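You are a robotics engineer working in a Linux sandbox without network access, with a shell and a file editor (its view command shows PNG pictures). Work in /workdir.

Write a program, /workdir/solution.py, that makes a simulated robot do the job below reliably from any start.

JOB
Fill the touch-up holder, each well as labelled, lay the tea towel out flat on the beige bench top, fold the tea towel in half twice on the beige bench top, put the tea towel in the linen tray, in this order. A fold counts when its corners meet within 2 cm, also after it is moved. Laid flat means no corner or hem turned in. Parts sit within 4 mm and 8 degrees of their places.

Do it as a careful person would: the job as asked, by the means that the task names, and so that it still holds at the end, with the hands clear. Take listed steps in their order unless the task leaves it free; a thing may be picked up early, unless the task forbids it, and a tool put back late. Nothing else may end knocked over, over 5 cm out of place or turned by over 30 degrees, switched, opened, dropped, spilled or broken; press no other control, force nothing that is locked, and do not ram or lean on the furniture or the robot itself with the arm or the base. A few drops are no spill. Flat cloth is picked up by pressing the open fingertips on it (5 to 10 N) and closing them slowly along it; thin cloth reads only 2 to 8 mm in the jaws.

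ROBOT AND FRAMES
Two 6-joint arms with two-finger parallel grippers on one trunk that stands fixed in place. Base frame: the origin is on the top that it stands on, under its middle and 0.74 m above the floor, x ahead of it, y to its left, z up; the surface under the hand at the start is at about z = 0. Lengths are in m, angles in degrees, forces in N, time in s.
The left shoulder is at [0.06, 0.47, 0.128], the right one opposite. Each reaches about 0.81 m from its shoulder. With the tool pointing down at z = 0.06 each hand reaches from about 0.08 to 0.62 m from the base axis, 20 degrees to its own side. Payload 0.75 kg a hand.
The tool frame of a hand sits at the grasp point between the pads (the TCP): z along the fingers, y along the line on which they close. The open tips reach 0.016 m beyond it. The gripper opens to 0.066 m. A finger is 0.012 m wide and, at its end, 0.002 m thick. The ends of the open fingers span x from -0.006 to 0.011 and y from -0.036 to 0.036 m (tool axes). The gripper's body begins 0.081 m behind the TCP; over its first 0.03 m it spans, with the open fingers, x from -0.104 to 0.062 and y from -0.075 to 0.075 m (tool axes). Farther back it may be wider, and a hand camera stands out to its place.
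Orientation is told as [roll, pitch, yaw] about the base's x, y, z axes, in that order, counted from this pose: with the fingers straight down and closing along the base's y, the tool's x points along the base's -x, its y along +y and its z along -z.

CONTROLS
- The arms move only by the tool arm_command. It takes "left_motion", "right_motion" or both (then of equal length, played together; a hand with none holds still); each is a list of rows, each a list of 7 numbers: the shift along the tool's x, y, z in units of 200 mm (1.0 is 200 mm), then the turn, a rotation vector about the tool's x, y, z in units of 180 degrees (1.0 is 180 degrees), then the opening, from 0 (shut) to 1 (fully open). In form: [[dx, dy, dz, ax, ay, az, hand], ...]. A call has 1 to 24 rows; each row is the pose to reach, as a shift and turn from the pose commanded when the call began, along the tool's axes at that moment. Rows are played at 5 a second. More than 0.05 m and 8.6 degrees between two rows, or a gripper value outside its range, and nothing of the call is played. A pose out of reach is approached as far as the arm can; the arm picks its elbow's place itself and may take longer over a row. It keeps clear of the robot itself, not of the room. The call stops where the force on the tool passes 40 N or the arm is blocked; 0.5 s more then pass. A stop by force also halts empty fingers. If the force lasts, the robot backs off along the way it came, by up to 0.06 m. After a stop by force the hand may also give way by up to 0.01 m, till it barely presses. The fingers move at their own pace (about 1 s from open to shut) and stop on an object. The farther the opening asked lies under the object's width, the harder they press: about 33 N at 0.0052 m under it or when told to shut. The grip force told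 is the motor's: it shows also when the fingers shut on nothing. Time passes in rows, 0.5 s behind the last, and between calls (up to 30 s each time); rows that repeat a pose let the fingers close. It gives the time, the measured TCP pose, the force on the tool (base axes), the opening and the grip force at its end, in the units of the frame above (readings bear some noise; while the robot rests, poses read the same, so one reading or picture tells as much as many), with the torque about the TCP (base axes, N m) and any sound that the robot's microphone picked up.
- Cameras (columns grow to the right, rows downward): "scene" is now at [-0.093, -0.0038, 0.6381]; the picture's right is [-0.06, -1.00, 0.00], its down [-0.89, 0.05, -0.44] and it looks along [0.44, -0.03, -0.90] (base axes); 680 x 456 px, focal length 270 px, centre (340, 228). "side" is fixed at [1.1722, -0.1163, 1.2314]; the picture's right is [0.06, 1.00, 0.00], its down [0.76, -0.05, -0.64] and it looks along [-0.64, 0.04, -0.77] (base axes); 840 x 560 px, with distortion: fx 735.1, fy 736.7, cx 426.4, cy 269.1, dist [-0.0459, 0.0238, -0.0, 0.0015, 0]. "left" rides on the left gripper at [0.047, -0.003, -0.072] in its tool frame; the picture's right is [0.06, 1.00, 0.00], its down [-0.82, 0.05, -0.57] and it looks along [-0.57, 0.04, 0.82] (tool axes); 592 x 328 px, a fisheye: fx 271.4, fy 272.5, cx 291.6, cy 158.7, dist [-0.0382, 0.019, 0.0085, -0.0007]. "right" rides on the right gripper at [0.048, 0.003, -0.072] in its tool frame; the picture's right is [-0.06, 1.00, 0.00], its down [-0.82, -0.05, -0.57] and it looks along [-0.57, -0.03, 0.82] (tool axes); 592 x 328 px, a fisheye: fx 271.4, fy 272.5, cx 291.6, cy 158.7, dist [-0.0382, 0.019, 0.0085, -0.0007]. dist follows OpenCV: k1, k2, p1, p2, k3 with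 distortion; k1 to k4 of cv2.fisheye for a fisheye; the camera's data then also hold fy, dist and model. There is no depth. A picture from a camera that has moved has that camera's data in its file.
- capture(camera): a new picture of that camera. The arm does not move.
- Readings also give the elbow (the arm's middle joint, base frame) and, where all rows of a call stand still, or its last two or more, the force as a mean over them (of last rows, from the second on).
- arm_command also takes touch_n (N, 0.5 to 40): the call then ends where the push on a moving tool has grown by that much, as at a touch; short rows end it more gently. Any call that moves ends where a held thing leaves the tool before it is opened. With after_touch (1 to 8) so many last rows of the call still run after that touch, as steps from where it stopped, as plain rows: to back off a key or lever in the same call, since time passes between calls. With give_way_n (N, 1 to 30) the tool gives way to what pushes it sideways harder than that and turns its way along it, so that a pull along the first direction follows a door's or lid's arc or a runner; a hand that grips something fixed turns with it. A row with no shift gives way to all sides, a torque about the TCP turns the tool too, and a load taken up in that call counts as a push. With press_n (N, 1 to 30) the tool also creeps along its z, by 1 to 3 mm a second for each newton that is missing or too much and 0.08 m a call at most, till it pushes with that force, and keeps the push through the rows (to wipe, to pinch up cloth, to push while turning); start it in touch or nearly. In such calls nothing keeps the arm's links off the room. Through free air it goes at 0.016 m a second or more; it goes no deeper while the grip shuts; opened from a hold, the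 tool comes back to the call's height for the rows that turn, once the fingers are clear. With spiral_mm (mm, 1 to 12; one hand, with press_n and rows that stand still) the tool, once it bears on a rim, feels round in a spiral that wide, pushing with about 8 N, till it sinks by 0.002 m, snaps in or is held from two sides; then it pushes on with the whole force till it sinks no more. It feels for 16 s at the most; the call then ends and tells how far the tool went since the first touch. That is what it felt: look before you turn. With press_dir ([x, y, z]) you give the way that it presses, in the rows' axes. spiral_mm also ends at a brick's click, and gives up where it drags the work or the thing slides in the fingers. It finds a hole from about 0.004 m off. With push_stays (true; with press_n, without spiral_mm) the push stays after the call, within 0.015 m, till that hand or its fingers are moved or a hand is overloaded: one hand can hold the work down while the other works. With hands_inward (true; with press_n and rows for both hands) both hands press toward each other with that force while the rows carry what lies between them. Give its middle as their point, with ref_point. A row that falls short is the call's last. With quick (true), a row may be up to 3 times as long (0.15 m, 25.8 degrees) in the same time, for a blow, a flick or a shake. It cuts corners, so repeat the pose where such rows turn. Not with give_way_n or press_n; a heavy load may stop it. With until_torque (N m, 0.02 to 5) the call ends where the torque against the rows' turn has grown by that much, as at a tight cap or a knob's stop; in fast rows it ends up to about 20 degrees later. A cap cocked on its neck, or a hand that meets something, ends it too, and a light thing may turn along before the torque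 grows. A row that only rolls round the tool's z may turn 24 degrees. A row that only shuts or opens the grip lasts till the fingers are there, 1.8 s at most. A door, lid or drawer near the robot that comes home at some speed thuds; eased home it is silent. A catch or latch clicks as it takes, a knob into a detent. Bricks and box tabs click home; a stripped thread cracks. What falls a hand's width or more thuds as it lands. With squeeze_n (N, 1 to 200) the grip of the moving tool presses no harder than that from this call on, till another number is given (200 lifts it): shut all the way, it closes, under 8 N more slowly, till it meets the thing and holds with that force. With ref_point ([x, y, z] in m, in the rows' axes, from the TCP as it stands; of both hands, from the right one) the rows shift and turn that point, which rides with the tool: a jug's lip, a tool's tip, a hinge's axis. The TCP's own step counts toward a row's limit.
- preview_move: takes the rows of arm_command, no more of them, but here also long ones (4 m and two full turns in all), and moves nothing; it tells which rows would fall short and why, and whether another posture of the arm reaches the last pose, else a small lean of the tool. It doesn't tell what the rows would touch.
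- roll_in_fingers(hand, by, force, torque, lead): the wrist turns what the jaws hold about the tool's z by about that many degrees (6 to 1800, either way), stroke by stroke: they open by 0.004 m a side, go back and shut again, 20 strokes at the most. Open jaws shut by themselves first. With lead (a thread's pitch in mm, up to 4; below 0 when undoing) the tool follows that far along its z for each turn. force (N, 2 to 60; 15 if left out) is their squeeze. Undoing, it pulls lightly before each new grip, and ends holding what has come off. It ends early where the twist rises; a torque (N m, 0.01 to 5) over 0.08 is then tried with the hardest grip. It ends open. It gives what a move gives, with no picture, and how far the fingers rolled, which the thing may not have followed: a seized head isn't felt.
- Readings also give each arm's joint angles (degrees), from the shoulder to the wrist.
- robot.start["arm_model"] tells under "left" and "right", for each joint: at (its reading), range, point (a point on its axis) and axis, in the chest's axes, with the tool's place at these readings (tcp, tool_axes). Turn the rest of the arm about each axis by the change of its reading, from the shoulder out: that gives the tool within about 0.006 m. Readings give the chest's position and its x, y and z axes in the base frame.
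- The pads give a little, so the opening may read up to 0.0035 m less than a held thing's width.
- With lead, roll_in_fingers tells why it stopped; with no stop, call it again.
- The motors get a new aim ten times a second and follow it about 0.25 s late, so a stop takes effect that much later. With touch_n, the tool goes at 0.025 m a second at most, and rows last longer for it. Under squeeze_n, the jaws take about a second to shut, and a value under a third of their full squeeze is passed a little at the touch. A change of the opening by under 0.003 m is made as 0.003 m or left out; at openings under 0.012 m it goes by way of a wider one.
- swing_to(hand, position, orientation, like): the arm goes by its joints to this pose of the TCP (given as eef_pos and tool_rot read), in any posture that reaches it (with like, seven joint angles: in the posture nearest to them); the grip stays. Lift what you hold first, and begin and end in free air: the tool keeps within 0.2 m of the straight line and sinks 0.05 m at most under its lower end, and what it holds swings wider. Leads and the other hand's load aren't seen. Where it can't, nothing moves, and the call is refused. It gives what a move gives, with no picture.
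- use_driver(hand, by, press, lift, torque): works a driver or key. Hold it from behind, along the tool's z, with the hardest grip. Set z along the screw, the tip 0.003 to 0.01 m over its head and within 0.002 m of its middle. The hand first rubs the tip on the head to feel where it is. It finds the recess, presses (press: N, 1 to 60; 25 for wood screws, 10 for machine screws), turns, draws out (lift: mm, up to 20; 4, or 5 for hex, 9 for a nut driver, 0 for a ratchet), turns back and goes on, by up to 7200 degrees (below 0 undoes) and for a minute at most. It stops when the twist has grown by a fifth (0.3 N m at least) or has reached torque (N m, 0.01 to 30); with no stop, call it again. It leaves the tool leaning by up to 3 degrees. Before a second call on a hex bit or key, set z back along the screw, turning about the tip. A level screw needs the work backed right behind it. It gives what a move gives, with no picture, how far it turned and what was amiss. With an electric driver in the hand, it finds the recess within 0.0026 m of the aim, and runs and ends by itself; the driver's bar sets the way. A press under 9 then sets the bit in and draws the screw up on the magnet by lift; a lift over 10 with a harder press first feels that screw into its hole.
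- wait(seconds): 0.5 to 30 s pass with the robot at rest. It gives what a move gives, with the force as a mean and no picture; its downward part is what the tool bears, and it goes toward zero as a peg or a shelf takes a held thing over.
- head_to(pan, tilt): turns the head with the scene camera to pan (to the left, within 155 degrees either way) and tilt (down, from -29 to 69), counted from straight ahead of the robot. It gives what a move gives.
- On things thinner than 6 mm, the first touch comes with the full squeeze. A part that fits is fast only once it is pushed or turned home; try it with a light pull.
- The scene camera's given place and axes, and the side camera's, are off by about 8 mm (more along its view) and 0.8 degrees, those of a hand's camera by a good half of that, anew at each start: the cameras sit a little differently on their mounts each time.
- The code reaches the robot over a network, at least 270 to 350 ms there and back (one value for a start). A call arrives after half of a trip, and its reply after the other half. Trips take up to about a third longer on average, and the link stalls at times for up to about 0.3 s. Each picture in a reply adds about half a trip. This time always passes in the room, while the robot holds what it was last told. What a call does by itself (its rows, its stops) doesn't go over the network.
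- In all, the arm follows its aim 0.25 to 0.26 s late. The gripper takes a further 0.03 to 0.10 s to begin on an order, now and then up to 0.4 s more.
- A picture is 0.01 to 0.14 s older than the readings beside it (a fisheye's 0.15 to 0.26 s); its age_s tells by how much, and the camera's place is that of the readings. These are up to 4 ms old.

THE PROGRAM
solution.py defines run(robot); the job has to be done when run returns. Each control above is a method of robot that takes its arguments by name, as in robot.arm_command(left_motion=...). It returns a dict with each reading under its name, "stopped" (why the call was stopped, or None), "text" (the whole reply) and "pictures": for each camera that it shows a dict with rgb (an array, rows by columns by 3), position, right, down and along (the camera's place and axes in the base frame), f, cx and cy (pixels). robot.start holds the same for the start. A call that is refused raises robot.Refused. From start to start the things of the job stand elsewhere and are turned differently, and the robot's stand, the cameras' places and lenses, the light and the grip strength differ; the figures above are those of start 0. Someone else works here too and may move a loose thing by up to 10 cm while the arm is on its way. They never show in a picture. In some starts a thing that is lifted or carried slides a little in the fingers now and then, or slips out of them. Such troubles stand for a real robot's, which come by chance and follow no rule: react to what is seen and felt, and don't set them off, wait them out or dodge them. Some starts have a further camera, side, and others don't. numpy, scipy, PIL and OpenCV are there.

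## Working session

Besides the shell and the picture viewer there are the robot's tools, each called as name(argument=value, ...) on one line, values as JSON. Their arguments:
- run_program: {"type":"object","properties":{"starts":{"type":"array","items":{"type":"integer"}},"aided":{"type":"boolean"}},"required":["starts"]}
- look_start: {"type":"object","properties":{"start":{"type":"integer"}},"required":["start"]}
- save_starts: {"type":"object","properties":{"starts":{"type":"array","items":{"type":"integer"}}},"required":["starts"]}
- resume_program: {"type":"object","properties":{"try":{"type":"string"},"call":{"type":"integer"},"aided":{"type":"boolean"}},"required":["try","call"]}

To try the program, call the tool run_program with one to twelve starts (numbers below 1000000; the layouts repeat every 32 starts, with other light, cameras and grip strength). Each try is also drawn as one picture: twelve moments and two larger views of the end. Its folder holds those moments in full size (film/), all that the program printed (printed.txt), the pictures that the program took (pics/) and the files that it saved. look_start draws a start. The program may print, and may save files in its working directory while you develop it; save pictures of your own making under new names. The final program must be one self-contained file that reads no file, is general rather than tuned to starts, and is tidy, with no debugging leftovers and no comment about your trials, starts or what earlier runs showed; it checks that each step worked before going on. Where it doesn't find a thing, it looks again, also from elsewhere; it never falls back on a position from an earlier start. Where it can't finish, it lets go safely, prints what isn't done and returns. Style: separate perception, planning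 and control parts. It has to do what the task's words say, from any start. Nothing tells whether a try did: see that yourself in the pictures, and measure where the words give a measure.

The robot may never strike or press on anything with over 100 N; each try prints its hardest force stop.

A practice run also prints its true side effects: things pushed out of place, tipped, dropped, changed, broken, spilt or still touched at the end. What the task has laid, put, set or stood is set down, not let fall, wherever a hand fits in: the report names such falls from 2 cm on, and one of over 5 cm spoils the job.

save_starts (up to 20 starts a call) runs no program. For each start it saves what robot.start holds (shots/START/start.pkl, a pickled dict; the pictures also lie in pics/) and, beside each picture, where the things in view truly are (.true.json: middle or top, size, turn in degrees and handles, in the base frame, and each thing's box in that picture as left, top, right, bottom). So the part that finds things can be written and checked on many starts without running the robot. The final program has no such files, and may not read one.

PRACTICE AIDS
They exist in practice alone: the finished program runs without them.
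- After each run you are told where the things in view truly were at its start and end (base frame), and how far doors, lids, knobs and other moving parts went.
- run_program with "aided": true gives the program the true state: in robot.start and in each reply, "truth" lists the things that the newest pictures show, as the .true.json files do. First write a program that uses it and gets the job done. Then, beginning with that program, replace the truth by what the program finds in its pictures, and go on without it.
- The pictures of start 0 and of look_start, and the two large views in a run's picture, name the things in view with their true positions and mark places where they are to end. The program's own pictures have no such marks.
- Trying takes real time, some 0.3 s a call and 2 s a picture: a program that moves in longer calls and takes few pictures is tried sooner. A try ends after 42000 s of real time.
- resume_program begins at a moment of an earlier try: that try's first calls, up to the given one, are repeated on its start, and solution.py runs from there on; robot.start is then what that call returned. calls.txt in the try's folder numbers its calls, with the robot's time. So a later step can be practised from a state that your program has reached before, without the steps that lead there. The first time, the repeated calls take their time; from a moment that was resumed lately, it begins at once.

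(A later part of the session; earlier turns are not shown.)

```bash
cd /workdir && cat src/52_towel.py
```

```text
# ======================================================================================
# The job: keeping the towel and the tray in sight
# ======================================================================================

STRIP_SIZE = np.array([0.440, 0.146])
PACKET_SIZE = np.array([0.220, 0.152])
FOLD_PRESS = 7
TIP_DISTANCE = 0.2
LEFTWARD, FORWARD = np.array([0.0, 1.0]), np.array([1.0, 0.0])
def corners(): return np.array(DEV.get('truth', {}).get('tea towel', {}).get('own_corners', np.zeros((4, 3))))  # dev
def tell(name):  # dev
    if 'truth' not in DEV or 'tea towel' not in DEV['truth']: return log(name)  # dev
    c = corners(); D = length(c[:, None] - c) * 1000; t = DEV['truth']['tea towel']  # dev
    log(name, 'TRUE', (c * 1000).round().astype(int).tolist(), '01 %.0f 32 %.0f 03 %.0f 12 %.0f 02 %.0f 13 %.0f' % (D[0, 1], D[3, 2], D[0, 3], D[1, 2], D[0, 2], D[1, 3]), 'open', t['lies_open'], 'top', t['top_z'])  # dev
def off(p): c = corners(); i = length(c[:, :2] - p[:2]).argmin(); return 'corner %d off %s z %.0f' % (i, ((p[:2] - c[i, :2]) * 1000).round(), c[i, 2] * 1000)  # dev
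def side_shot(rig, name):  # dev
    if 'truth' not in DEV or DEV.get('noside'): return  # dev
    try: show(name + '_side', rig.capture('side').rgb[60:500, 130:680])  # dev
    except Trouble: DEV['noside'] = True; rig.capture('scene')  # dev
    tell(name)  # dev


class Watch:
    """Takes the pictures in which the towel and the tray are found."""

    BENCH = Chart((0.0, -0.72), (0.66, 0.52), 0.002)

    def __init__(self, rig, stock, hands):
        self.rig, self.stock, self.hands = rig, stock, hands
        self.tray_error = np.zeros(3)

    def without_holder(self, view):
        block(view, holder_parts(self.stock.holder), margin=4)
        self.stock.hide_seated(view)
        return view

    def survey(self):
        """The towel from the head camera, after noting where the holder and the tray now are."""
        for pan in (0.0, -12.0, 12.0):
            if pan:
                self.rig.call("head_to", pan=pan, tilt=HEAD_TILT_DEGREES)
            view = self.rig.overview(bare_bench=False)
            self.stock.survey(view)
            self.note_tray(view)
            cloth = Cloth(self.without_holder(view), self.BENCH)
            dump('survey', dict(view=view_state(view), colour=view.colour.astype(np.float16), truth=corners()))  # dev
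            if self.hands.room and cloth.area > 0.01:
                return cloth
        raise Trouble("the towel or the tray was not found")

    def note_tray(self, view):
        tray = find_tray(view, self.stock.bench)
        if tray is not None:
            self.set_tray(moved(tray, -self.tray_error))

    def set_tray(self, tray):
        self.hands.room = Room(self.stock.arms, self.stock.holder, tray, self.stock.bench[0])

    def measure_tray(self, arm):
        """Finds the tray with a hand's camera, which is more exact than the head's."""
        rough = self.hands.room.tray
        view = self.view_from(arm, at(rough.p, TRAY_HEIGHT), heading(rough.R[:, 1]), 0.36)
        tray = find_tray(view, self.stock.bench, rough.p[:2], 0.03)
        if tray is not None:
            log('  tray by hand', ((tray.p - rough.p) * 1000).round(), 'true', DEV.get('truth', {}).get('tray', {}).get('top'), tray.p)  # dev
            self.tray_error = self.tray_error + rough.p - tray.p
            self.set_tray(tray)

    def view_from(self, arm, point, yaw, distance):
        """A picture of a point from above, with the hand at a yaw or half a turn from it."""
        pose = plan_look(arm.kinematics, self.hands.room, point, yaw, distance)
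        if pose is None:
            raise Trouble(f"the {arm.side} hand cannot get a view")
        self.hands.go_to(arm, pose, FULL_GAP)
        return self.view_here(arm)

    def view_here(self, arm):
        return self.without_holder(self.rig.look(arm, bare_bench=False))

    def tip_closely(self, arm, tip, yaw):
        """A tip of the towel as a hand's camera shows it."""
        view = self.view_from(arm, at(tip.p, 0.0), yaw, TIP_DISTANCE)
        cloth = Cloth(view, Chart.around(tip.p, 0.1, 0.001))
        seen = cloth.tip_near(tip.p, -tip.inward, 0.035) or cloth.tip_near(tip.p, -tip.inward, 0.06)
        show('tip_' + arm.side, draw_cloth(cloth, [seen] if seen else [], marks=[tip.p] + list(corners())))  # dev
        if seen is None or seen.angle > 2.9:
            raise Trouble("the towel's corner is not where it was")
        log('  tip', arm.side, seen.p, 'angle %.0f' % np.degrees(seen.angle), off(seen.p), 'head', off(tip.p))  # dev
        return seen

    def drape_from(self, arm, top, height, aside, pause):
        self.hands.go_to(arm, plan_level_look(arm.kinematics, self.hands.room, at(top, height), aside), FULL_GAP)
        if pause:
            self.rig.call("wait", seconds=pause)
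        drape = Drape(self.without_holder(self.rig.glance(arm, bare_bench=False)), top)
        if not len(drape.rays):
            raise Trouble("the hanging towel does not show")
        return drape

    def dangle(self, arm, top):
        """The lowest corner of the towel under a point once it has stopped swinging, seen from its height; or None."""
        def plausible(dangle):
            return length((dangle.tip - top)[:2]) < 0.13 and 0.15 < top[2] - dangle.tip[2] < 0.54

        height, drapes, found = 0.22, [], []
        for count, aside in enumerate((-0.06, 0.06, -0.04, 0.02, -0.09, 0.09)):
            drape = self.drape_from(arm, top, height, aside, pause=0 if count else 4)
            log('   drape eye', drape.eye, 'height %.3f true %.3f' % (drape.height(), corners()[:, 2].min()))  # dev
            if -0.016 < drape.height() - drape.eye[2] < 0.036:
                found += filter(plausible, (lowest_corner(other, drape) for other in drapes
                                            if length((other.eye - drape.eye)[:2]) > 0.055))
                drapes.append(drape)
            best = min(found, key=lambda dangle: dangle.doubt, default=None)
            if best and best.doubt < 0.004 + 0.004 * count:
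                log('  LOWEST', best.tip, 'doubt %.0f' % (best.doubt * 1000), 'slant', ((best.middle - best.tip) * 1000).round(), 'true', (min(corners() - best.tip, key=length) * 1000).round(), 'heights', corners()[:, 2])  # dev
                return best
            height = np.clip(height + min(each.height() for each in [drape] + drapes) - drape.eye[2] - 0.01, 0.17, 0.54)
        return None

    def corners_of(self, slab):
        """The corners of the open towel, in the slab's order, as the hand on that side sees them; blunt if missing."""
        tips = {}
        for arm, end in zip(self.rig.arms, (1, -1)):
            inward = -end * slab.along
            view = self.view_from(arm, at(slab.place(end, 0) + 0.05 * inward, 0.0), heading(inward), 0.25)
            for side in (1, -1):
                place = slab.place(end, side)
                cloth = Cloth(view, Chart.around(place, 0.1, 0.001))
                diagonal = unit(inward - side * left_of(slab.along))
                tips[end, side] = cloth.corner_near(place, diagonal) or Tip(place, diagonal, np.pi)
                tip = tips[end, side]  # dev
                show('corner%d%d' % (end, side), draw_cloth(cloth, [tip], marks=corners())); log('  corner', end, side, off(tip.p), 'angle %.0f' % np.degrees(tip.angle))  # dev
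        return [tips[shares] for shares in CORNER_SHARES]

    def from_above(self, arm, slab, distance, z):
        """A folded piece in one picture of a hand's camera."""
        view = self.view_from(arm, at(slab.centre, z), heading(left_of(slab.along)), distance)
        dump('above', dict(view=view_state(view), colour=view.colour.astype(np.float16), z=z, slab=tuple(slab), truth=corners()))  # dev
        return Cloth(view, Chart.around(slab.centre, slab.size[0] / 2 + 0.05, 0.001), z)

    def line_at(self, arm, place, inward):
        """Where the plaid's white line nearest to a place meets the hem under a hovering hand, if it shows."""
        cloth = Cloth(self.view_here(arm), Chart.around(place, 0.08, 0.0005))
        found = cloth.line_at_hem(place, inward)
        show('line_' + arm.side, draw_cloth(cloth, marks=[place] + ([] if found is None else [found])))  # dev
        log('  line', arm.side, None if found is None else (np.array([(found - place) @ left_of(inward), (found - place) @ inward]) * 1000).round(1))  # dev
        if cloth.distance_to(np.array([place + 0.02 * inward]))[0] > 0.005:
            raise Trouble("the towel is not where it was")
        return found if found is not None and length(found - place) < 0.02 else place

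    def beside_line(self, arm, inward):
        """How far left of the nearest white line the middle of two pressing fingertips is, looking inward; or None."""
        tip = arm.tip
        cloth = Cloth(self.view_here(arm), Chart.around(tip[:2], 0.07, 0.0005), tip[2])
        found = cloth.white_line(tip[:2], inward, (-0.01, 0.04))
        show('astride_' + arm.side, draw_cloth(cloth, marks=[tip] + ([found[0], found[0] + 0.04 * found[1]] if found else []))); dump('astride', dict(view=view_state(DEV['view']), colour=DEV['view'].colour.astype(np.float16), tip=tip, inward=inward, truth=corners()))  # dev
        return found and (tip[:2] - found[0]) @ left_of(found[1])

    def halves_differ(self, arm, inward):
        """By how much the towel reaches farther to one side of a pinch in a short hem than to the other."""
        cloth = Cloth(self.view_here(arm), Chart.around(arm.tip[:2], 0.18, 0.0015))
        reaches = [cloth.reach(arm.tip[:2], side * left_of(inward), inward) for side in (1, -1)]
        show('halves_' + arm.side, draw_cloth(cloth, marks=[arm.tip, *corners()])); log('  HALVES', arm.side, reaches); dump('halves', dict(view=view_state(DEV['view']), colour=DEV['view'].colour.astype(np.float16), tip=arm.tip, inward=inward, truth=corners()))  # dev
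        return 0.0 if None in reaches else abs(reaches[0] - reaches[1])


# ======================================================================================
# The job: laying the towel flat
# ======================================================================================

Pinch = namedtuple("Pinch", "inset gap press")


class Spreading:
    """Opens the crumpled towel and lays it out by a long hem."""

    EAR_PINCHES = [Pinch(0.030, 0.050, 7), Pinch(0.036, 0.058, 8), Pinch(0.042, 0.064, 9)]
    CORNER_PINCHES = [Pinch(0.035, 0.050, 6), Pinch(0.039, 0.058, 7.5), Pinch(0.044, 0.064, 9)]

    def __init__(self, rig, hands, watch):
        self.rig, self.hands, self.watch = rig, hands, watch
        self.openings = self.lays = 0
        self.took_far = False

    def advance(self, cloth, hems):
        """Lays the towel out anew by the best of these hems while that still helps, or else opens it up."""
        hems = sorted(filter(self.can_take, hems), key=lambda hem: hem.fault + 0.015 * (hem.far == self.took_far))
        log('  hems', [(round(h.fault, 3), 1 if h.far else -1, off(h.left.p), off(h.right.p)) for h in hems])  # dev
        if hems and self.lays < (6 if cloth.area > 0.095 else 3):
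            self.lays += 1
            self.lay_out(hems[0])
        else:
            self.lays = 0
            self.open_up(cloth)

    def lay_out(self, hem):
        """Takes a long hem by its corners, lifts it till the towel hangs free, and lays that down the same side up."""
        hands, self.took_far = self.hands, hem.far
        for arm, tip in zip(self.rig.arms, (hem.left, hem.right)):
            self.take(arm, tip, exactly=True)
        hands.carry_pair(plan_hem_lift(hands.room, hands.both(), hem.far), speed=0.15, rest=2)
        hands.pull_taut(0.005, 0.42, ease=0.005)
        side_shot(self.rig, 'hem')  # dev
        if hem.far:
            self.lay_down(plan_lay_away(hands.room, hands.both()))
        else:
            self.draw_onto_bench(np.array([0.2, hands.room.lane]))

    def draw_onto_bench(self, end):
        hands = self.hands
        hands.carry_pair(plan_overhang(hands.room, hands.both()), speed=0.15, rest=3)
        self.lay_down(plan_draw(hands.room, hands.both(), end))

    def lay_down(self, routes):
        self.hands.lay(dict(zip(self.rig.arms, routes)))
        side_shot(self.rig, 'laid')  # dev
        for arm in self.rig.arms * bool(DEV.get('close')): show('held_' + arm.side, self.rig.capture(arm.side).rgb)  # dev
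        self.hands.let_go(self.rig.arms)

    # Taking hold

    def pinch_pose(self, arm, tip, pinch, exactly):
        """Exactly: closing along the corner's middle line, which leaves it flat; else across the tip."""
        across, slack = (tip.inward, 30) if exactly else (left_of(tip.inward), 90)
        spot = at(tip.p + pinch.inset * tip.inward, 0.0)
        return plan_pinch(arm.kinematics, self.hands.room, spot, across, pinch.gap, slack,
                          self.hands.hand(self.rig.other(arm)))

    def can_take(self, hem):
        return all(self.pinch_pose(arm, tip, self.CORNER_PINCHES[0], True)
                   for arm, tip in zip(self.rig.arms, (hem.left, hem.right)))

    def take(self, arm, tip, exactly):
        """Pinches the towel at a tip, deeper and harder at each try."""
        hands = self.hands
        for pinch in self.CORNER_PINCHES if exactly else self.EAR_PINCHES:
            pose = self.pinch_pose(arm, tip, pinch, exactly)
            if pose and plan_look(arm.kinematics, hands.room, at(tip.p, 0.0), yaw_of(pose.R), TIP_DISTANCE):
                tip = self.watch.tip_closely(arm, tip, yaw_of(pose.R))
                pose = self.pinch_pose(arm, tip, pinch, exactly)
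            if pose is None:
                raise Trouble("the towel's corner is out of reach")
            hands.go_to(arm, moved(pose, HOVER * UP), pinch.gap)
            hands.touch(arm, pose)
            if exactly:
                hands.level(arm, pinch.press)
            hands.shut([arm], pinch.press)
            hands.rise([arm], 0.03)
            log('  TAKE', arm.side, pinch, 'gap', arm.gap, 'lean %.0f' % np.degrees(np.arccos(-pose.R[2, 2])))  # dev
            if arm.gap > EMPTY_GAP:
                return
        raise Trouble("the towel's corner could not be pinched")

    # Opening up

    def open_up(self, cloth):
        """Passes the hanging towel from hand to hand by its lowest corner, and lays it down by a diagonal."""
        hands = self.hands
        arm, tip = self.first_tip(cloth)
        self.take(arm, tip, exactly=False)
        for diagonal in (0.445, 0.425, 0.41, 0.39, 0.36):
            span = self.take_lowest(arm)
            hands.carry_pair(plan_spread(hands.room, hands.both(), span - 0.015), speed=0.2, rest=2)
            side_shot(self.rig, 'spread')  # dev
            if span > diagonal:
                return self.draw_onto_bench(np.array([0.19, hands.room.lane + 0.02]))
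            self.drop_end(arm)
            arm = self.rig.other(arm)
        raise Trouble("no two opposite corners of the towel were found")
< truncated lines 272-274 >
...ne each time."""
        middle = cloth.points.mean(axis=0)
        options = []
        for tip in sorted(cloth.tips(), key=lambda tip: 0.3 * tip.p[0] - length(tip.p - middle)):
            arms = sorted(self.rig.arms, key=lambda arm: length(tip.p - arm.kinematics.shoulder[:2]))
            options += itertools.islice(((arm, tip) for arm in arms
                                         if self.pinch_pose(arm, tip, self.EAR_PINCHES[0], False)), 1)
        if not options:
            raise Trouble("no corner of the towel is within reach")
        self.openings += 1
        return options[(self.openings - 1) % len(options) % 3]

    def take_lowest(self, holder):
        """Lets the towel hang from one hand and takes its lowest corner with the other; returns the length between."""
        hands, taker = self.hands, self.rig.other(holder)
        hands.carry({holder: plan_hoist(hands.hand(holder))}, speed=0.2)
        for _ in range(4):
            dangle = self.watch.dangle(taker, holder.tip)
            hands.check_carried([holder], None)
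            side_shot(self.rig, 'hang')  # dev
            if dangle and hands.catch(taker, dangle):
                side_shot(self.rig, 'caught'); log('  CAUGHT', taker.side, taker.gap, 'span %.3f' % length(holder.tip - taker.pose.p), 'corner in tool', (min(corners() - taker.pose.p, key=length) @ taker.pose.R * 1000).round(), 'holder', (length(corners() - holder.tip) * 1000).round())  # dev
                return length(holder.tip - taker.pose.p)
            log('  MISSED')  # dev
            hands.carry({holder: [tool_at(tip_of(holder.aim), holder.aim.R @ about_z(0.8))]}, speed=0.2)
        raise Trouble("the hanging towel's corner could not be taken")

    def drop_end(self, arm):
        """One of the two raised hands lets go and makes way."""
        self.rig.grip([arm], FULL_GAP, rows=4)
        self.rig.move(arm, moved(arm.aim, at(-0.08 * arm.kinematics.mirror * LEFTWARD, 0.02)), speed=0.1)


# ======================================================================================
# The job: folding the towel and putting it in the tray
# ======================================================================================

class Folding:
    """Folds by lifting the fold's line, so that the two halves hang together, and laying them down."""

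    def __init__(self, rig, hands, watch):
        self.rig, self.hands, self.watch = rig, hands, watch
        self.rumpled = False

    def plan(self, fold, *ends):
        return plan_fold([arm.kinematics for arm in self.rig.arms], self.hands.room, fold, np.array(ends))

    def press_astride(self, arm, goal, inward, offset, tolerance):
        """Presses the open fingers down at a pose, and anew till their middle is by an offset left of the white line.

        Each touch drags the line along a little, which the next one allows for.
        """
        aside, pose, lines = at(left_of(inward), 0.0), goal, []
        for allowed in tolerance * np.array([1.0, 1.0, 1.2, 1.6, np.inf]):
            self.hands.touch(arm, pose)
            self.hands.level(arm, FOLD_PRESS)
            beside, astray = self.watch.beside_line(arm, inward), arm.tip - tip_of(goal)
            miss = astray @ aside if beside is None else beside - offset
            log('  ASTRIDE', arm.side, beside and round(beside * 1000, 1), 'want %.1f' % (offset * 1000), 'by joints', (astray @ np.column_stack([aside, at(inward, 0)]) * 1000).round(1))  # dev
            if abs(miss) < allowed:
                return
            lines.append(astray @ aside - miss)
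            drag = np.clip(lines[-1] - lines[-2:][0], -0.003, 0.003)
            pose = moved(pose, (0.8 * drag - miss) * aside - 0.5 * (astray[:2] @ inward) * at(inward, 0.0))
            self.hands.rise([arm], HOVER)

    def pinch_line(self, fold, plan):
        """Pinches both ends of a fold's line together, so that the halves slide up to it squarely."""
        hands, arms, inwards = self.hands, self.rig.arms, unit(plan.ends[::-1] - plan.ends)
        for arm, pose in zip(arms, plan.pinches):
            hands.go_to(arm, moved(pose, HOVER * UP), fold.gap)
        line = [self.watch.line_at(*each) for each in zip(arms, plan.ends, inwards)]
        offset = np.clip((plan.ends - line).mean(axis=0) @ left_of(inwards[0]), -fold.off_line, fold.off_line)
        log('  CENTRE beside line %.1f' % ((plan.ends - line).mean(axis=0) @ left_of(inwards[0]) * 1000), 'gap', fold.gap)  # dev
        for arm, pose, end, inward, side in zip(arms, plan.pinches, plan.ends, inwards, (1, -1)):
            place = self.watch.line_at(arm, end, inward) + side * offset * left_of(inward)
            self.press_astride(arm, moved(pose, at(place - end, 0.0)), inward, side * offset, fold.tolerance)
        hands.shut(arms, FOLD_PRESS, fold.lead)
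        log('  SHUT', [arm.gap for arm in arms]); side_shot(self.rig, 'pinched')  # dev
        missed = any(arm.gap < least_gap for arm, least_gap in zip(arms, fold.least_gaps))
        if missed or (fold is FIRST_FOLD and max(map(self.watch.halves_differ, arms, inwards)) > 0.018):
            self.rig.grip(arms, fold.gap, rows=12, press_n=FOLD_PRESS)
            hands.rise(arms, 0.05)
            self.rumpled = True
            raise Trouble("the fold's line was not pinched evenly and through all layers")
        pinched = {arm: arm.pose for arm in arms}
        hands.rise(arms, HOVER)
        return pinched

    def fold(self, fold, plan):
        def routes(frames):
            return {arm: [compose(frame, hold) for frame in frames] for arm, hold in holds.items()}

        hands, arms = self.hands, self.rig.arms
        pinched = self.pinch_line(fold, plan)
        middle = np.mean([tip_of(pose)[:2] for pose in pinched.values()], axis=0)
        holds = {arm: relative(Pose(at(middle, plan.base.p[2]), plan.base.R), pinched[arm]) for arm in arms}
        hands.carry(routes(plan.lift), 0.1, rest=3)
        hands.pull_taut(0.003, length(plan.ends[0] - plan.ends[1]) + 0.01)
        side_shot(self.rig, 'fold_hang'); log('   tips', [a.tip for a in arms], 'from left tip', (length(corners() - arms[0].tip) * 1000).round())  # dev
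        holds = {arm: relative(plan.lift[-1], arm.aim) for arm in arms}
        hands.carry(routes(plan.overhang), 0.1, rest=3)
        side_shot(self.rig, 'fold_out'); log('   tips', [a.tip for a in arms])  # dev
        hands.lay(routes(plan.lay))
        side_shot(self.rig, 'fold_down')  # dev
        for arm in arms:
            hands.slip_off(arm, 0.03 * at(unit((arm.tip - self.rig.other(arm).tip)[:2]), 0.0))

    def turn_strip(self, slab):
        """Slides the once-folded towel to where the second fold is made, and draws it to its full length."""
        now, goal = slab.facing(LEFTWARD - FORWARD).pose(), place_for_second_fold(self.hands.room)
        contacts = {self.rig.left: np.array([0.15, -0.02]), self.rig.right: np.array([-0.16, -0.03])}
        stretch = 0.02 + max(STRIP_SIZE[0] - slab.size[0], 0.0) / 0.31
        self.hands.slide({arm: plan_slide(arm.kinematics, now, goal, contact, stretch)
                          for arm, contact in contacts.items()}, 2)
        self.rumpled = False

    def inspect_strip(self, rough):
        """The once-folded towel's outline if its halves lie on each other, or else None."""
        cloth = self.watch.from_above(self.rig.left, rough, 0.28, 0.005)
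        if cloth.area < 0.02:
            return None
        slab = cloth.slab().facing(FORWARD)
        show('strip', draw_cloth(cloth, slab=slab, marks=corners())); tell('strip'); log('  size', (slab.size * 1000).round(), 'shortfall %.0f' % (slab.shortfall * 1000), 'turn %.1f' % np.degrees(wrap(heading(slab.along), np.pi)), slab.centre)  # dev
        if DEV.get('lenient'): return slab  # dev
        return slab if (np.abs(slab.size - STRIP_SIZE) < 0.012).all() else None

    def inspect_packet(self, rough, z):
        """The twice-folded towel's outline if its layers lie on each other, or else None."""
        cloth = self.watch.from_above(self.rig.right, rough, 0.30, z + 0.008)
        if cloth.area < 0.01:
            return None
        slab = cloth.slab().facing(FORWARD)
        show('packet', draw_cloth(cloth, slab=slab, marks=corners())); tell('packet'); log('  size', (slab.size * 1000).round(), 'shortfall %.0f' % (slab.shortfall * 1000), 'turn %.1f' % np.degrees(heading(slab.along)), slab.centre)  # dev
        if DEV.get('lenient'): return slab  # dev
        return slab if (np.abs(slab.size - PACKET_SIZE) < 0.02).all() else None

    def put_in_tray(self, slab):
        """Scoops the packet up by its fold and lays it in the tray, or first slides it to where that can be done."""
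        hands, arm = self.hands, self.rig.right
        outward = -slab.along
        scoop = plan_scoop(arm.kinematics, hands.room, slab.place(-1, 0) + 0.005 * left_of(slab.along), outward)
        if scoop is None:
            goal = flat_pose((0.27 + PACKET_SIZE[0] / 2, hands.room.lane - 0.06), heading(slab.along))
            hands.slide({arm: plan_slide(arm.kinematics, slab.pose(), goal, np.zeros(2))}, 3)
            return
        self.watch.measure_tray(arm)
        hands.scoop(arm, scoop)
        log('  scooped', arm.gap)  # dev
        if arm.gap < 0.003:
            hands.slip_off(arm)
            raise Trouble("the folded towel was not taken by all its layers")
        hold = hands.hand(arm)._replace(pose=arm.pose)
        hands.carry({arm: in_steps([arm.aim] + plan_carry(hold, hands.room.tray, outward)[0])}, 0.1, rest=3)
        side_shot(self.rig, 'carry')  # dev
        self.watch.note_tray(self.rig.overview(bare_bench=False))
        _, beyond, lay = plan_carry(hold, hands.room.tray, outward)
        hands.carry({arm: in_steps([arm.aim, beyond])}, 0.12, rest=4)
        hands.lay({arm: lay})
        side_shot(self.rig, 'in_tray')  # dev
        hands.slip_off(arm)


# ======================================================================================
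# The job as a whole
# ======================================================================================

TOWEL_STEPS = ["laying the towel flat and folding it", "folding the towel again", "putting the towel in the tray"]


class TowelJob:
    """Looks how far the towel has got, takes the next step, and starts over if the folds are spoilt."""

    STEPS = 30

    def __init__(self, rig, stock):
        self.rig, self.hands = rig, ClothHands(rig)
        self.watch = Watch(rig, stock, self.hands)
        self.spreading = Spreading(rig, self.hands, self.watch)
        self.folding = Folding(rig, self.hands, self.watch)
        self.folds = self.second_tries = 0

    def run(self):
        for _ in range(self.STEPS):
            if DEV['t'] > DEV.get('cap', 1e9) + 300 * self.folds: raise Trouble('cap')  # dev
            try:
                done = self.step(self.watch.survey())
                self.hands.park(*self.rig.arms)
                if done:
                    return
            except Trouble as trouble:
                log('TROUBLE', trouble); side_shot(self.rig, 'trouble')  # dev
                self.withdraw()
        raise Trouble("no tries are left")

    def undone(self):
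        return TOWEL_STEPS[self.folds:]

    def withdraw(self):
        """Lets go of the towel and takes the hands to the sides."""
        if self.hands.room:
            with contextlib.suppress(Trouble):
                self.hands.give_up_hold()
            with contextlib.suppress(Trouble):
                self.hands.park(*self.rig.arms)

    def step(self, cloth):
        """Takes one step; true if the job is found done."""
        slab = cloth.slab()
        show('survey', draw_cloth(cloth, cloth.tips(), slab)); tell('STEP folds %d' % self.folds); log('  head size', (slab.size * 1000).round(), 'shortfall %.0f' % (slab.shortfall * 1000), 'area %.3f' % cloth.area, slab.centre, 'lane %.3f' % self.hands.room.lane)  # dev
        if (np.abs(slab.size - [TOWEL_SIZE, STRIP_SIZE, PACKET_SIZE][self.folds]) > 0.035).any():
            self.folds = 0
            self.spreading.advance(cloth, long_hems(cloth))
        elif self.folds == 0:
            self.fold_if_flat(cloth, slab)
        elif self.folds == 1:
            self.fold_again(slab)
        else:
            return self.stow(slab)
        return False

    def fold_if_flat(self, cloth, rough):
        if rough.shortfall > 0.045 or abs(rough.along[1]) < 0.9:
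            return self.spreading.advance(cloth, long_hems(cloth))
        near_left, near_right, far_right, far_left = tips = self.watch.corners_of(rough.facing(LEFTWARD))
        tell('inspect')  # dev
        ends = (near_left.p + far_left.p) / 2, (near_right.p + far_right.p) / 2
        plan = self.folding.plan(FIRST_FOLD, *ends) if lies_flat(tips) else None
        if plan is None:
            self.hands.park(*self.rig.arms)
            hems = hem_between(near_left, near_right, rough.centre), hem_between(far_left, far_right, rough.centre)
            self.spreading.advance(cloth, [hem for hem in hems if max(hem.left.angle, hem.right.angle) < np.pi])
        else:
            self.folding.fold(FIRST_FOLD, plan)
            self.folds, self.second_tries = 1, 0

    def fold_again(self, rough):
        if self.second_tries == 3:
            self.folds = 0
            return
        if abs(rough.along[0]) < 0.97 or self.folding.rumpled:
            return self.folding.turn_strip(rough)
        self.second_tries += 1
        slab = self.folding.inspect_strip(rough)
        plan = slab and self.folding.plan(SECOND_FOLD, slab.place(0, 1), slab.place(0, -1))
        if slab is None:
            self.folds = 0
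        elif plan is None:
            self.folding.turn_strip(slab)
        else:
            self.folding.fold(SECOND_FOLD, plan)
            self.folds = 2

    def stow(self, rough):
        in_tray = self.hands.room.in_tray(rough.centre)
        slab = self.folding.inspect_packet(rough, TRAY_FLOOR * in_tray)
        if slab is None or (in_tray and not self.hands.room.in_tray(slab.corners()).all()):
            self.folds = 0
        elif in_tray:
            return True
        else:
            self.folding.put_in_tray(slab)
        return False


def run(robot):
    rig, stage = Rig(robot), None
    try:
        stage = Filling(rig, *set_up(rig))
        dump('cal', dict(arms=[(a.kinematics.joint_errors, tuple(a.mount)) for a in rig.arms], head_mount=tuple(rig.head_mount), holder=tuple(stage.stock.holder), bench=stage.stock.bench))  # dev
        stage.run()
        log('FILLED')  # dev
        stage = TowelJob(rig, stage.stock)
        stage.run()
        log('DONE'); side_shot(rig, 'end')  # dev
        print("Done: the holder is filled, and the towel lies folded twice in the tray.")
    except Trouble as trouble:
        if stage:
            stage.withdraw()
        undone = stage.undone() if stage else ["filling the holder"] + TOWEL_STEPS
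        print(f"Stopped, as {trouble}. Not done: {', '.join(undone)}.")
```

```bash
cd /workdir && cat src/31_plan_towel.py
```

```text
# ======================================================================================
# Planning: where the hands go with the towel
# ======================================================================================

Hand = namedtuple("Hand", "kinematics pose")
LEAST_ROOM = 0.008
HOVER = 0.035
OVERHANG = 0.04


class Room(Obstacles):
    """The filled holder, the tray and the robot's stand; lane is the y of the free way between holder and tray."""

    def __init__(self, arms, holder, tray, far_edge):
        super().__init__(arms, holder, {kind: seat_in(holder, kind) for kind in KINDS})
        self.tray, self.far_edge = tray, far_edge
        self.holder_edge = holder_parts(holder)[0][:, 1].min()
        self.lane = (self.holder_edge + tray_parts(tray)[0][:, 1].max()) / 2 - 0.005

    def clearance(self, points):
        local = (points - self.tray.p) @ self.tray.R
        from_rim = np.abs((np.abs(local[:, :2]) - TRAY_HALF).max(axis=1)) - 0.002
        from_tray = np.hypot(np.maximum(from_rim, 0), np.maximum(local[:, 2] - TRAY_HEIGHT, 0))
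        return min(super().clearance(points), from_tray.min())

    def in_tray(self, points, inset=0.0):
        local = (at(points, 0.0) - self.tray.p) @ self.tray.R
        return (np.abs(local[..., :2]) < TRAY_HALF - inset).all(axis=-1)

    def for_hand(self, kinematics, pose, gap):
        """The clearance of a hand from the obstacles, of its body from the bench and of its arm from the post."""
        return min(self.clearance(placed(pose, hand_skin(round(gap, 3)))),
                   placed(pose, np.vstack(hand_parts()))[:, 2].min(),
                   length(link_points(kinematics, pose)[:, :2]).min() - POST_RADIUS - 0.04)

    def for_route(self, kinematics, route, gap=0.0, margin=0.05):
        """The least clearance along a route; below zero where the arm cannot follow it."""
        if any(kinematics.margin(pose) < margin for pose in route):
            return -1.0
        if np.abs(np.diff([kinematics.inverse(pose)[5] for pose in route])).max(initial=0.0) > np.pi:
            return -1.0
        return min(self.for_hand(kinematics, pose, gap) for pose in route)


def link_points(kinematics, pose):
    elbow, wrist, _ = kinematics.links(kinematics.inverse(pose))
    return np.vstack([np.linspace(kinematics.shoulder, elbow, 6), np.linspace(elbow, wrist, 7)])


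@functools.lru_cache(maxsize=1)
def hand_tree():
    return cKDTree(hand_skin(0.04))


def apart(a, b):
    """How far two hands and their arms are from each other, up to a few centimetres."""
    def from_hand(points, hand, reach):
        return min(hand_tree().query((points - hand.pose.p) @ hand.pose.R, distance_upper_bound=reach)[0].min(), reach)

    links_a, links_b = link_points(*a), link_points(*b)
    return min(from_hand(placed(a.pose, hand_skin(0.04)[::3]), b, 0.06),
               from_hand(links_a, b, 0.11) - 0.05, from_hand(links_b, a, 0.11) - 0.05,
               length(links_a[:, None] - links_b).min() - 0.10)


def reaching(kinematics, tip, R):
    """The pose with the fingertips at a point, leaning outward from orientation R as little as the reach allows."""
    axis = at(-left_of(direction(kinematics.azimuth(tip))), 0.0)
    poses = [tool_at(tip, R)]
    for lean in np.arange(0.03, 1.9, 0.03):
        if kinematics.margin(poses[-1]) > 0.13:
            return poses[-1]
        poses.append(tool_at(tip, turn(axis * lean) @ R))
    return max(poses, key=kinematics.margin)


def in_steps(poses, step=0.04):
    """The way from the first pose through the others, in short steps."""
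    steps = []
    for a, b in zip(poses, poses[1:]):
        count = int(max(length(b.p - a.p) / step, length(turn_between(a.R, b.R)) / 0.25)) + 1
        steps += [blend(a, b, t) for t in np.arange(1, count + 1) / count]
    return steps


def plan_transfer(room, hand, goal, gap, other):
    """A route for an empty hand over the cloth and the obstacles, clear of the other hand."""
    kinematics, start = hand

    def lifted(pose, height):
        return reaching(kinematics, at(tip_of(pose), max(height, tip_of(pose)[2])), pose.R)

    def over(height, detour):
        top, end = lifted(start, height), lifted(moved(goal, at(unit(goal.p - other.pose.p) * detour, 0.0)), height)
        first, last = kinematics.inverse(top), kinematics.inverse(end)
        return [kinematics.forward(joints) for joints in np.linspace(first, last, 9)] + [blend(end, goal, 0.5), goal]

    def clearance(route):
        return min(0.035, *(room.for_hand(kinematics, pose, gap) for pose in route[1:-2]),
                   *(apart(Hand(kinematics, pose), other) + 0.01 for pose in route[1:]))

    if length((goal.p - start.p)[:2]) < 0.06 and length(turn_between(start.R, goal.R)) < 0.5:
        return [raised(start, max(start.p[2], min(goal.p[2], start.p[2] + 0.03))), goal]
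    best = None
    for height, detour in itertools.product((0.11, 0.15, 0.20), (0.0, 0.04, 0.08)):
        route = over(height, detour)
        free = clearance(route)
        if best is None or free > best[0] + 0.003:
            best = (free, route)
        if free >= 0.035:
            break
    if best[0] < 0.02: log('   tight transfer %.3f' % best[0])  # dev
    return best[1]


def pinch_poses(kinematics, room, spot, across, gap, slack=0):
    """Poses with both fingertips at the height of a spot, closing along a direction give or take some degrees.

    They come with their costs, the cheapest first.
    """
    azimuth = kinematics.azimuth(spot)
    options = []
    for skew, flip, lean in itertools.product(range(-slack, slack + 1, 15), (-90, 90), range(-35, 36, 5)):
        yaw = heading(across) + np.radians(skew + flip)
        cost = np.radians(1.5 * abs(skew) + abs(lean)) + 0.05 * abs(wrap(yaw - azimuth))
        options.append((cost, tool_at(spot, pointing_down(yaw, np.radians(lean)))))
    for cost, pose in sorted(options, key=lambda option: option[0]):
        if room.for_route(kinematics, [pose, moved(pose, 0.06 * UP)], gap, margin=0.11) > LEAST_ROOM:
            yield cost, pose


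def plan_pinch(kinematics, room, spot, across, gap, slack=0, other=None):
    """The best pose for a pinch, or None."""
    poses = (pose for _, pose in pinch_poses(kinematics, room, spot, across, gap, slack))
    return next((pose for pose in poses if other is None or apart(Hand(kinematics, pose), other) > 0.015), None)


def plan_look(kinematics, room, point, yaw, distance):
    """A pose from which the hand camera sees a point from above, at about this yaw or half a turn from it; or None."""
    azimuth = kinematics.azimuth(point)
    yaws = sorted((yaw, yaw + np.pi), key=lambda each: abs(wrap(each - azimuth)) - 0.9 * (each == yaw))
    poses = (looking_at(point, pointing_down(each, lean, azimuth), distance)
             for each in yaws for lean in np.arange(0.0, 1.1, 0.04))
    return next((pose for pose in poses if room.for_route(kinematics, [pose], FULL_GAP, margin=0.08) > 0.02), None)


def holding_route(hand, tips, turned=0.0):
    """Upright poses that take the fingertips through some points while the hand's yaw changes by an angle."""
    kinematics, start = hand
    corners = np.vstack([tip_of(start), tips])
    points = np.vstack([np.linspace(a, b, 4)[1:] for a, b in zip(corners, corners[1:])])
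    first, last = kinematics.azimuth(corners[0]), kinematics.azimuth(corners[-1])
    roll = wrap(yaw_of(start.R) - first)
    rolls = np.linspace(roll, np.clip(roll + turned - wrap(last - first), -2.6, 2.6), len(points) + 1)[1:]
    return [reaching(kinematics, point, pointing_down(kinematics.azimuth(point) + roll))
            for point, roll in zip(points, rolls)]


def plan_hoist(hand):
    """A route that raises the fingertips so high that the other hand fits under the hanging towel."""
    kinematics, start = hand
    low, top = tip_of(start), np.array([0.225, -0.11 * kinematics.mirror, 0.68])
    first, last = kinematics.azimuth(low), kinematics.azimuth(top)
    tips = [low + 0.06 * UP, (low + top) / 2 + 0.04 * UP, top]
    return holding_route(hand, tips, wrap(last - first) - wrap(yaw_of(start.R) - first))


def level_pose(kinematics, point, before=0.0, aside=0.0, dip=0.0):
    """A pose with the fingers about level and the camera under them, at a point or some way before it."""
    R = pointing_down(np.radians(105) * kinematics.mirror, np.pi / 2 - dip)
    return Pose(point + aside * kinematics.mirror * R[:, 1] - at(before * unit(R[:2, 2]), 0.0), R)


def plan_level_look(kinematics, room, point, aside):
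    """A pose for a view toward a point from its own height, or from as much higher as the obstacles ask for."""
    poses = [level_pose(kinematics, point + rise * UP, 0.15, aside, dip=0.14) for rise in np.arange(0, 0.07, 0.005)]
    return next((pose for pose in poses if room.clearance(placed(pose, hand_skin(FULL_GAP))) > 0.035), poses[-1])


def plan_spread(room, hands, span):
    """Routes that bring two holding hands side by side, a span apart and leaning toward each other."""
    routes = []
    for (kinematics, start), side in zip(hands, (1, -1)):
        tip = np.array([0.33, room.lane + side * span / 2, 0.37])
        goal = reaching(kinematics, tip, pointing_down(-side * np.pi / 2, np.interp(span, (0.2, 0.4), (0.8, 0.3))))
        joints = np.linspace(kinematics.inverse(start), kinematics.inverse(goal), 13)[1:]
        tips = np.linspace(tip_of(start), tip, 13)[1:]
        routes.append([tool_at(point, kinematics.forward(q).R) for point, q in zip(tips, joints)])
    return routes


def pair_routes(hands, middles, shares=None):
    """Routes for the left and the right hand on which their middle goes through some points.

    By the given share of the way at each point, the line between them is turned to run along y.
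    """
    line = tip_of(hands[0].pose) - tip_of(hands[1].pose)
    turned = 0.0 if shares is None else wrap(np.pi / 2 - heading(line))
    shares = np.zeros(len(middles)) if shares is None else np.array(shares)
    halves = at(direction(heading(line) + turned * shares) * length(line[:2]) / 2, 0.0)
    return [holding_route(hand, np.array(middles) + side * halves, turned) for hand, side in zip(hands, (1, -1))]


def plan_hem_lift(room, hands, far):
    """Routes that raise a held hem till the towel hangs free: a far hem close to the robot, a near one far from it."""
    middle = (tip_of(hands[0].pose) + tip_of(hands[1].pose))[:2] / 2
    shares, heights = np.array([0.15, 0.4, 0.8, 1.0]), np.array([0.08, 0.17, 0.28, 0.335])
    options = [pair_routes(hands, at(middle + shares[:, None] * ([x, room.lane] - middle), heights), [0.1, 0.4, 0.9, 1])
               for x in ((0.125, 0.145, 0.17) if far else (0.4,))]
    return next((routes for routes in options if pair_clearance(room, hands, routes) > 0.02), options[-1])


def pair_clearance(room, hands, routes):
    return min(room.for_route(hand.kinematics, route[-2:]) for hand, route in zip(hands, routes))


def plan_lay_away(room, hands):
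    """Poses for two hands that lay the hanging towel out away from the robot.

    They sink slowly at first, so that its lower corners slide on the bench and are not turned under.
    """
    first = np.mean([tip_of(hand.pose)[0] for hand in hands])
    course = [(first, 0.262), (0.26, 0.2), (0.36, 0.145), (0.43, 0.09), (0.48, 0.052), (0.5, 0.038)]
    return [route[2::3] for route in pair_routes(hands, [(x, room.lane, z) for x, z in course])]


def plan_overhang(room, hands):
    """Routes that take the hanging towel out beyond the bench's far edge."""
    return pair_routes(hands, [(room.far_edge + OVERHANG, room.lane, 0.335)])


def plan_draw(room, hands, end):
    """Poses for two hands that let the towel down beyond the far edge and draw it back over that edge.

    The edge combs it flat. They stop short of the right arm's foot.
    """
    options = []
    for shift in np.arange(5)[:, None] * [0.015, 0.01]:
        last = end + shift
        middles = [(room.far_edge + OVERHANG, room.lane, 0.2), (room.far_edge + OVERHANG, room.lane, 0.1),
                   (room.far_edge - 0.06, room.lane, 0.075), (0.38, room.lane, 0.07), at(last + [0.06, 0], 0.055),
                   at(last, 0.038)]
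        routes = [route[2::3] for route in pair_routes(hands, middles)]
        options.append((min(pair_clearance(room, hands, routes), 0.014) - 0.02 * shift[0], routes))
    return max(options, key=lambda option: option[0])[1]


Fold = namedtuple("Fold", "hang inset gap off_line tolerance lead least_gaps tilts")
FIRST_FOLD = Fold(hang=0.127, inset=0.016, gap=0.050, off_line=0.0045, tolerance=0.0025, lead=0.0,
                  least_gaps=(0.001, 0.001), tilts=(45,))
SECOND_FOLD = Fold(hang=0.197, inset=0.012, gap=0.048, off_line=0.001, tolerance=0.002, lead=0.012,
                   least_gaps=(0.0034, 0.001), tilts=(22, 16, 10))
FoldPlan = namedtuple("FoldPlan", "ends pinches base lift overhang lay")


def edge_frame(xy, z, way, tilt=0.0):
    """The frame of a held edge that travels along a way, with the hands leaning ahead of it."""
    return Pose(at(xy, z), about_z(heading(way)) @ about_y(tilt))


def fold_frames(room, fold, end, far_tilt, last_tilt):
    """Frames for a fold's edge: where the cloth hangs free, out beyond the bench's far edge, down, and back."""
    beyond, high = room.far_edge + OVERHANG - 0.01, fold.hang + 0.045
    course = [(0.46, high, 22), (beyond, high, far_tilt), (beyond, 0.08, far_tilt - 14), (beyond - 0.11, 0.072, 22)]
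    course += [(0.35, 0.07, 15)] * (fold is FIRST_FOLD)
    course += [(end[0] + before, z, last_tilt) for before, z in ((0.06, 0.055), (0.015, 0.024), (0.0, 0.014))]
    return [edge_frame((x, end[1]), z, (-1.0, 0.0), np.radians(tilt)) for x, z, tilt in course]


def fold_ends(room, fold):
    """Places where a fold's edge may be laid down: in the lane if it is long, or else between the two arms."""
    if fold is FIRST_FOLD:
        nearest = 0.21 + 0.5 * max(-0.07 - room.lane, 0.0)
        return box((nearest, nearest + 0.025), (room.lane, room.lane + 0.015))
    return box((room.far_edge - fold.hang - 0.04,), min(-0.015, room.holder_edge - 0.17) + np.array([0, 0.012, -0.015]))


def plan_fold(arms, room, fold, ends):
    """How both hands pinch a fold's line near its ends (left, right), lift it and lay it down; None if they cannot."""
    line, middle = unit(ends[0] - ends[1]), ends.mean(axis=0)
    base = edge_frame(middle, 0.001, left_of(line))
    spots = at(ends + fold.inset * np.array([-line, line]), 0.001)
    options = [list(pinch_poses(kinematics, room, spot, left_of(line), fold.gap))
               for kinematics, spot in zip(arms, spots)]
    for end, last_tilt, far_tilt in itertools.product(fold_ends(room, fold), fold.tilts, (54, 60, 48, 66, 42)):
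        hanging, *lay = fold_frames(room, fold, end, far_tilt, last_tilt)
        free = Pose(np.array([middle[0], (middle[1] + end[1]) / 2, fold.hang + 0.075]), blend(base, hanging, 0.3).R)
        lift = [raised(base, 0.03), free, hanging]
        frames = [base] + in_steps([base] + lift + lay, 0.08)
        routes = []
        for kinematics, poses in zip(arms, options):
            own = ((cost, [compose(frame, relative(base, pose)) for frame in frames]) for cost, pose in poses)
            routes.append([(cost, route) for cost, route in own if room.for_route(kinematics, route) > LEAST_ROOM])
        for (_, left), (_, right) in sorted(itertools.product(*routes), key=lambda pair: pair[0][0] + pair[1][0]):
            if all(apart(Hand(arms[0], a), Hand(arms[1], b)) > 0.02 for a, b in zip(left, right)):
                log('   fold plan', far_tilt, last_tilt, end, [np.degrees([np.arccos(min(-g.R[2, 2], 1)), yaw_of(g.R)]).round() for g in (left[0], right[0])], 'room', [round(room.for_route(k, r[3:-3]), 3) for k, r in zip(arms, (left, right))], [round(room.for_route(k, r), 3) for k, r in zip(arms, (left, right))], 'margin', [round(min(map(k.margin, r)), 2) for k, r in zip(arms, (left, right))])  # dev
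                return FoldPlan(ends, (left[0], right[0]), base, in_steps(lift), in_steps([hanging, lay[0]]),
                                in_steps(lay, 0.06))
    return None


def place_for_second_fold(room):
    """Where the once-folded towel lies best: along x, and far enough from the holder for the left hand to lean."""
    return flat_pose((0.31, min(-0.02, room.holder_edge - 0.21)), np.pi)


def plan_slide(kinematics, now, goal, contact, stretch=0.0):
    """Poses for shut fingers that rest on a point of a flat piece and take it along from one pose to another."""
    frames = [now] + in_steps([now, goal], 0.05)
    points = [placed(frame, at(contact * scale, 0.003))
              for scale, frame in zip(np.linspace(1, 1 + stretch, len(frames)), frames)]
    turned = np.linspace(0, turn_between(now.R, goal.R)[2], len(frames))
    first, last = kinematics.azimuth(points[0]), kinematics.azimuth(points[-1])
    yaw = first + wrap(last - first - turned[-1]) / 2
    return [reaching(kinematics, point, pointing_down(yaw + angle)) for point, angle in zip(points, turned)]


SCOOP_GAP = 0.04
SCOOP_TILT = np.radians(45)
Scoop = namedtuple("Scoop", "before under shut")


def plan_scoop(kinematics, room, nose, outward):
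    """How the lower finger slides on the bench under a fold's edge and the upper one shuts on it; or None."""
    yaw = min((heading(outward) + side * np.pi / 2 for side in (-1, 1)),
              key=lambda yaw: abs(wrap(yaw - kinematics.azimuth(nose))))
    R = pointing_down(yaw, SCOOP_TILT, heading(-outward))
    to_lower_tip = -np.sign(R[2, 1]) * R[:, 1] * SCOOP_GAP / 2
    before, under = (tool_at(at(nose + ahead * outward, 0.0) - to_lower_tip, R) for ahead in (0.02, -0.022))
    fits = room.for_route(kinematics, [moved(before, 0.06 * UP), before, under], SCOOP_GAP, margin=0.1) > 0.012
    return Scoop(before, under, moved(under, to_lower_tip)) if fits else None


def plan_carry(hand, tray, outward):
    """Routes that lift a scooped packet, take it beyond the tray's far rim, and lay it in over that rim."""
    kinematics, start = hand
    nose, hang, way = tip_of(start)[:2], SECOND_FOLD.hang, -tray.R[:2, 0]
    hold = relative(edge_frame(nose, tip_of(start)[2], outward, SCOOP_TILT), start)
    rim = tray.p[:2] - TRAY_HALF[0] * way

    def pose(xy, z, way):
        poses = [compose(edge_frame(xy, z, way, tilt), hold) for tilt in np.radians(np.arange(22, 61, 4))]
        return next((pose for pose in poses if kinematics.margin(moved(pose, 0.02 * UP)) > 0.1), poses[-1])

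    high = hang + 0.075
    lift = [moved(start, 0.025 * UP)] + [pose(nose - back * outward, z, outward)
                                         for back, z in ((0.03, 0.12), (0.09, hang), (0.11, high))]
    course = [(-0.045, hang + 0.012), (0.02, hang + 0.012), (0.055, hang - 0.003), (0.085, hang - 0.038),
              (0.107, hang - 0.072), (0.14, hang - 0.095), (0.2, 0.056), (TRAY_HALF[0] + 0.088, 0.022)]
    return lift, pose(rim - 0.045 * way, high, way), [pose(rim + inside * way, z, way) for inside, z in course]
```

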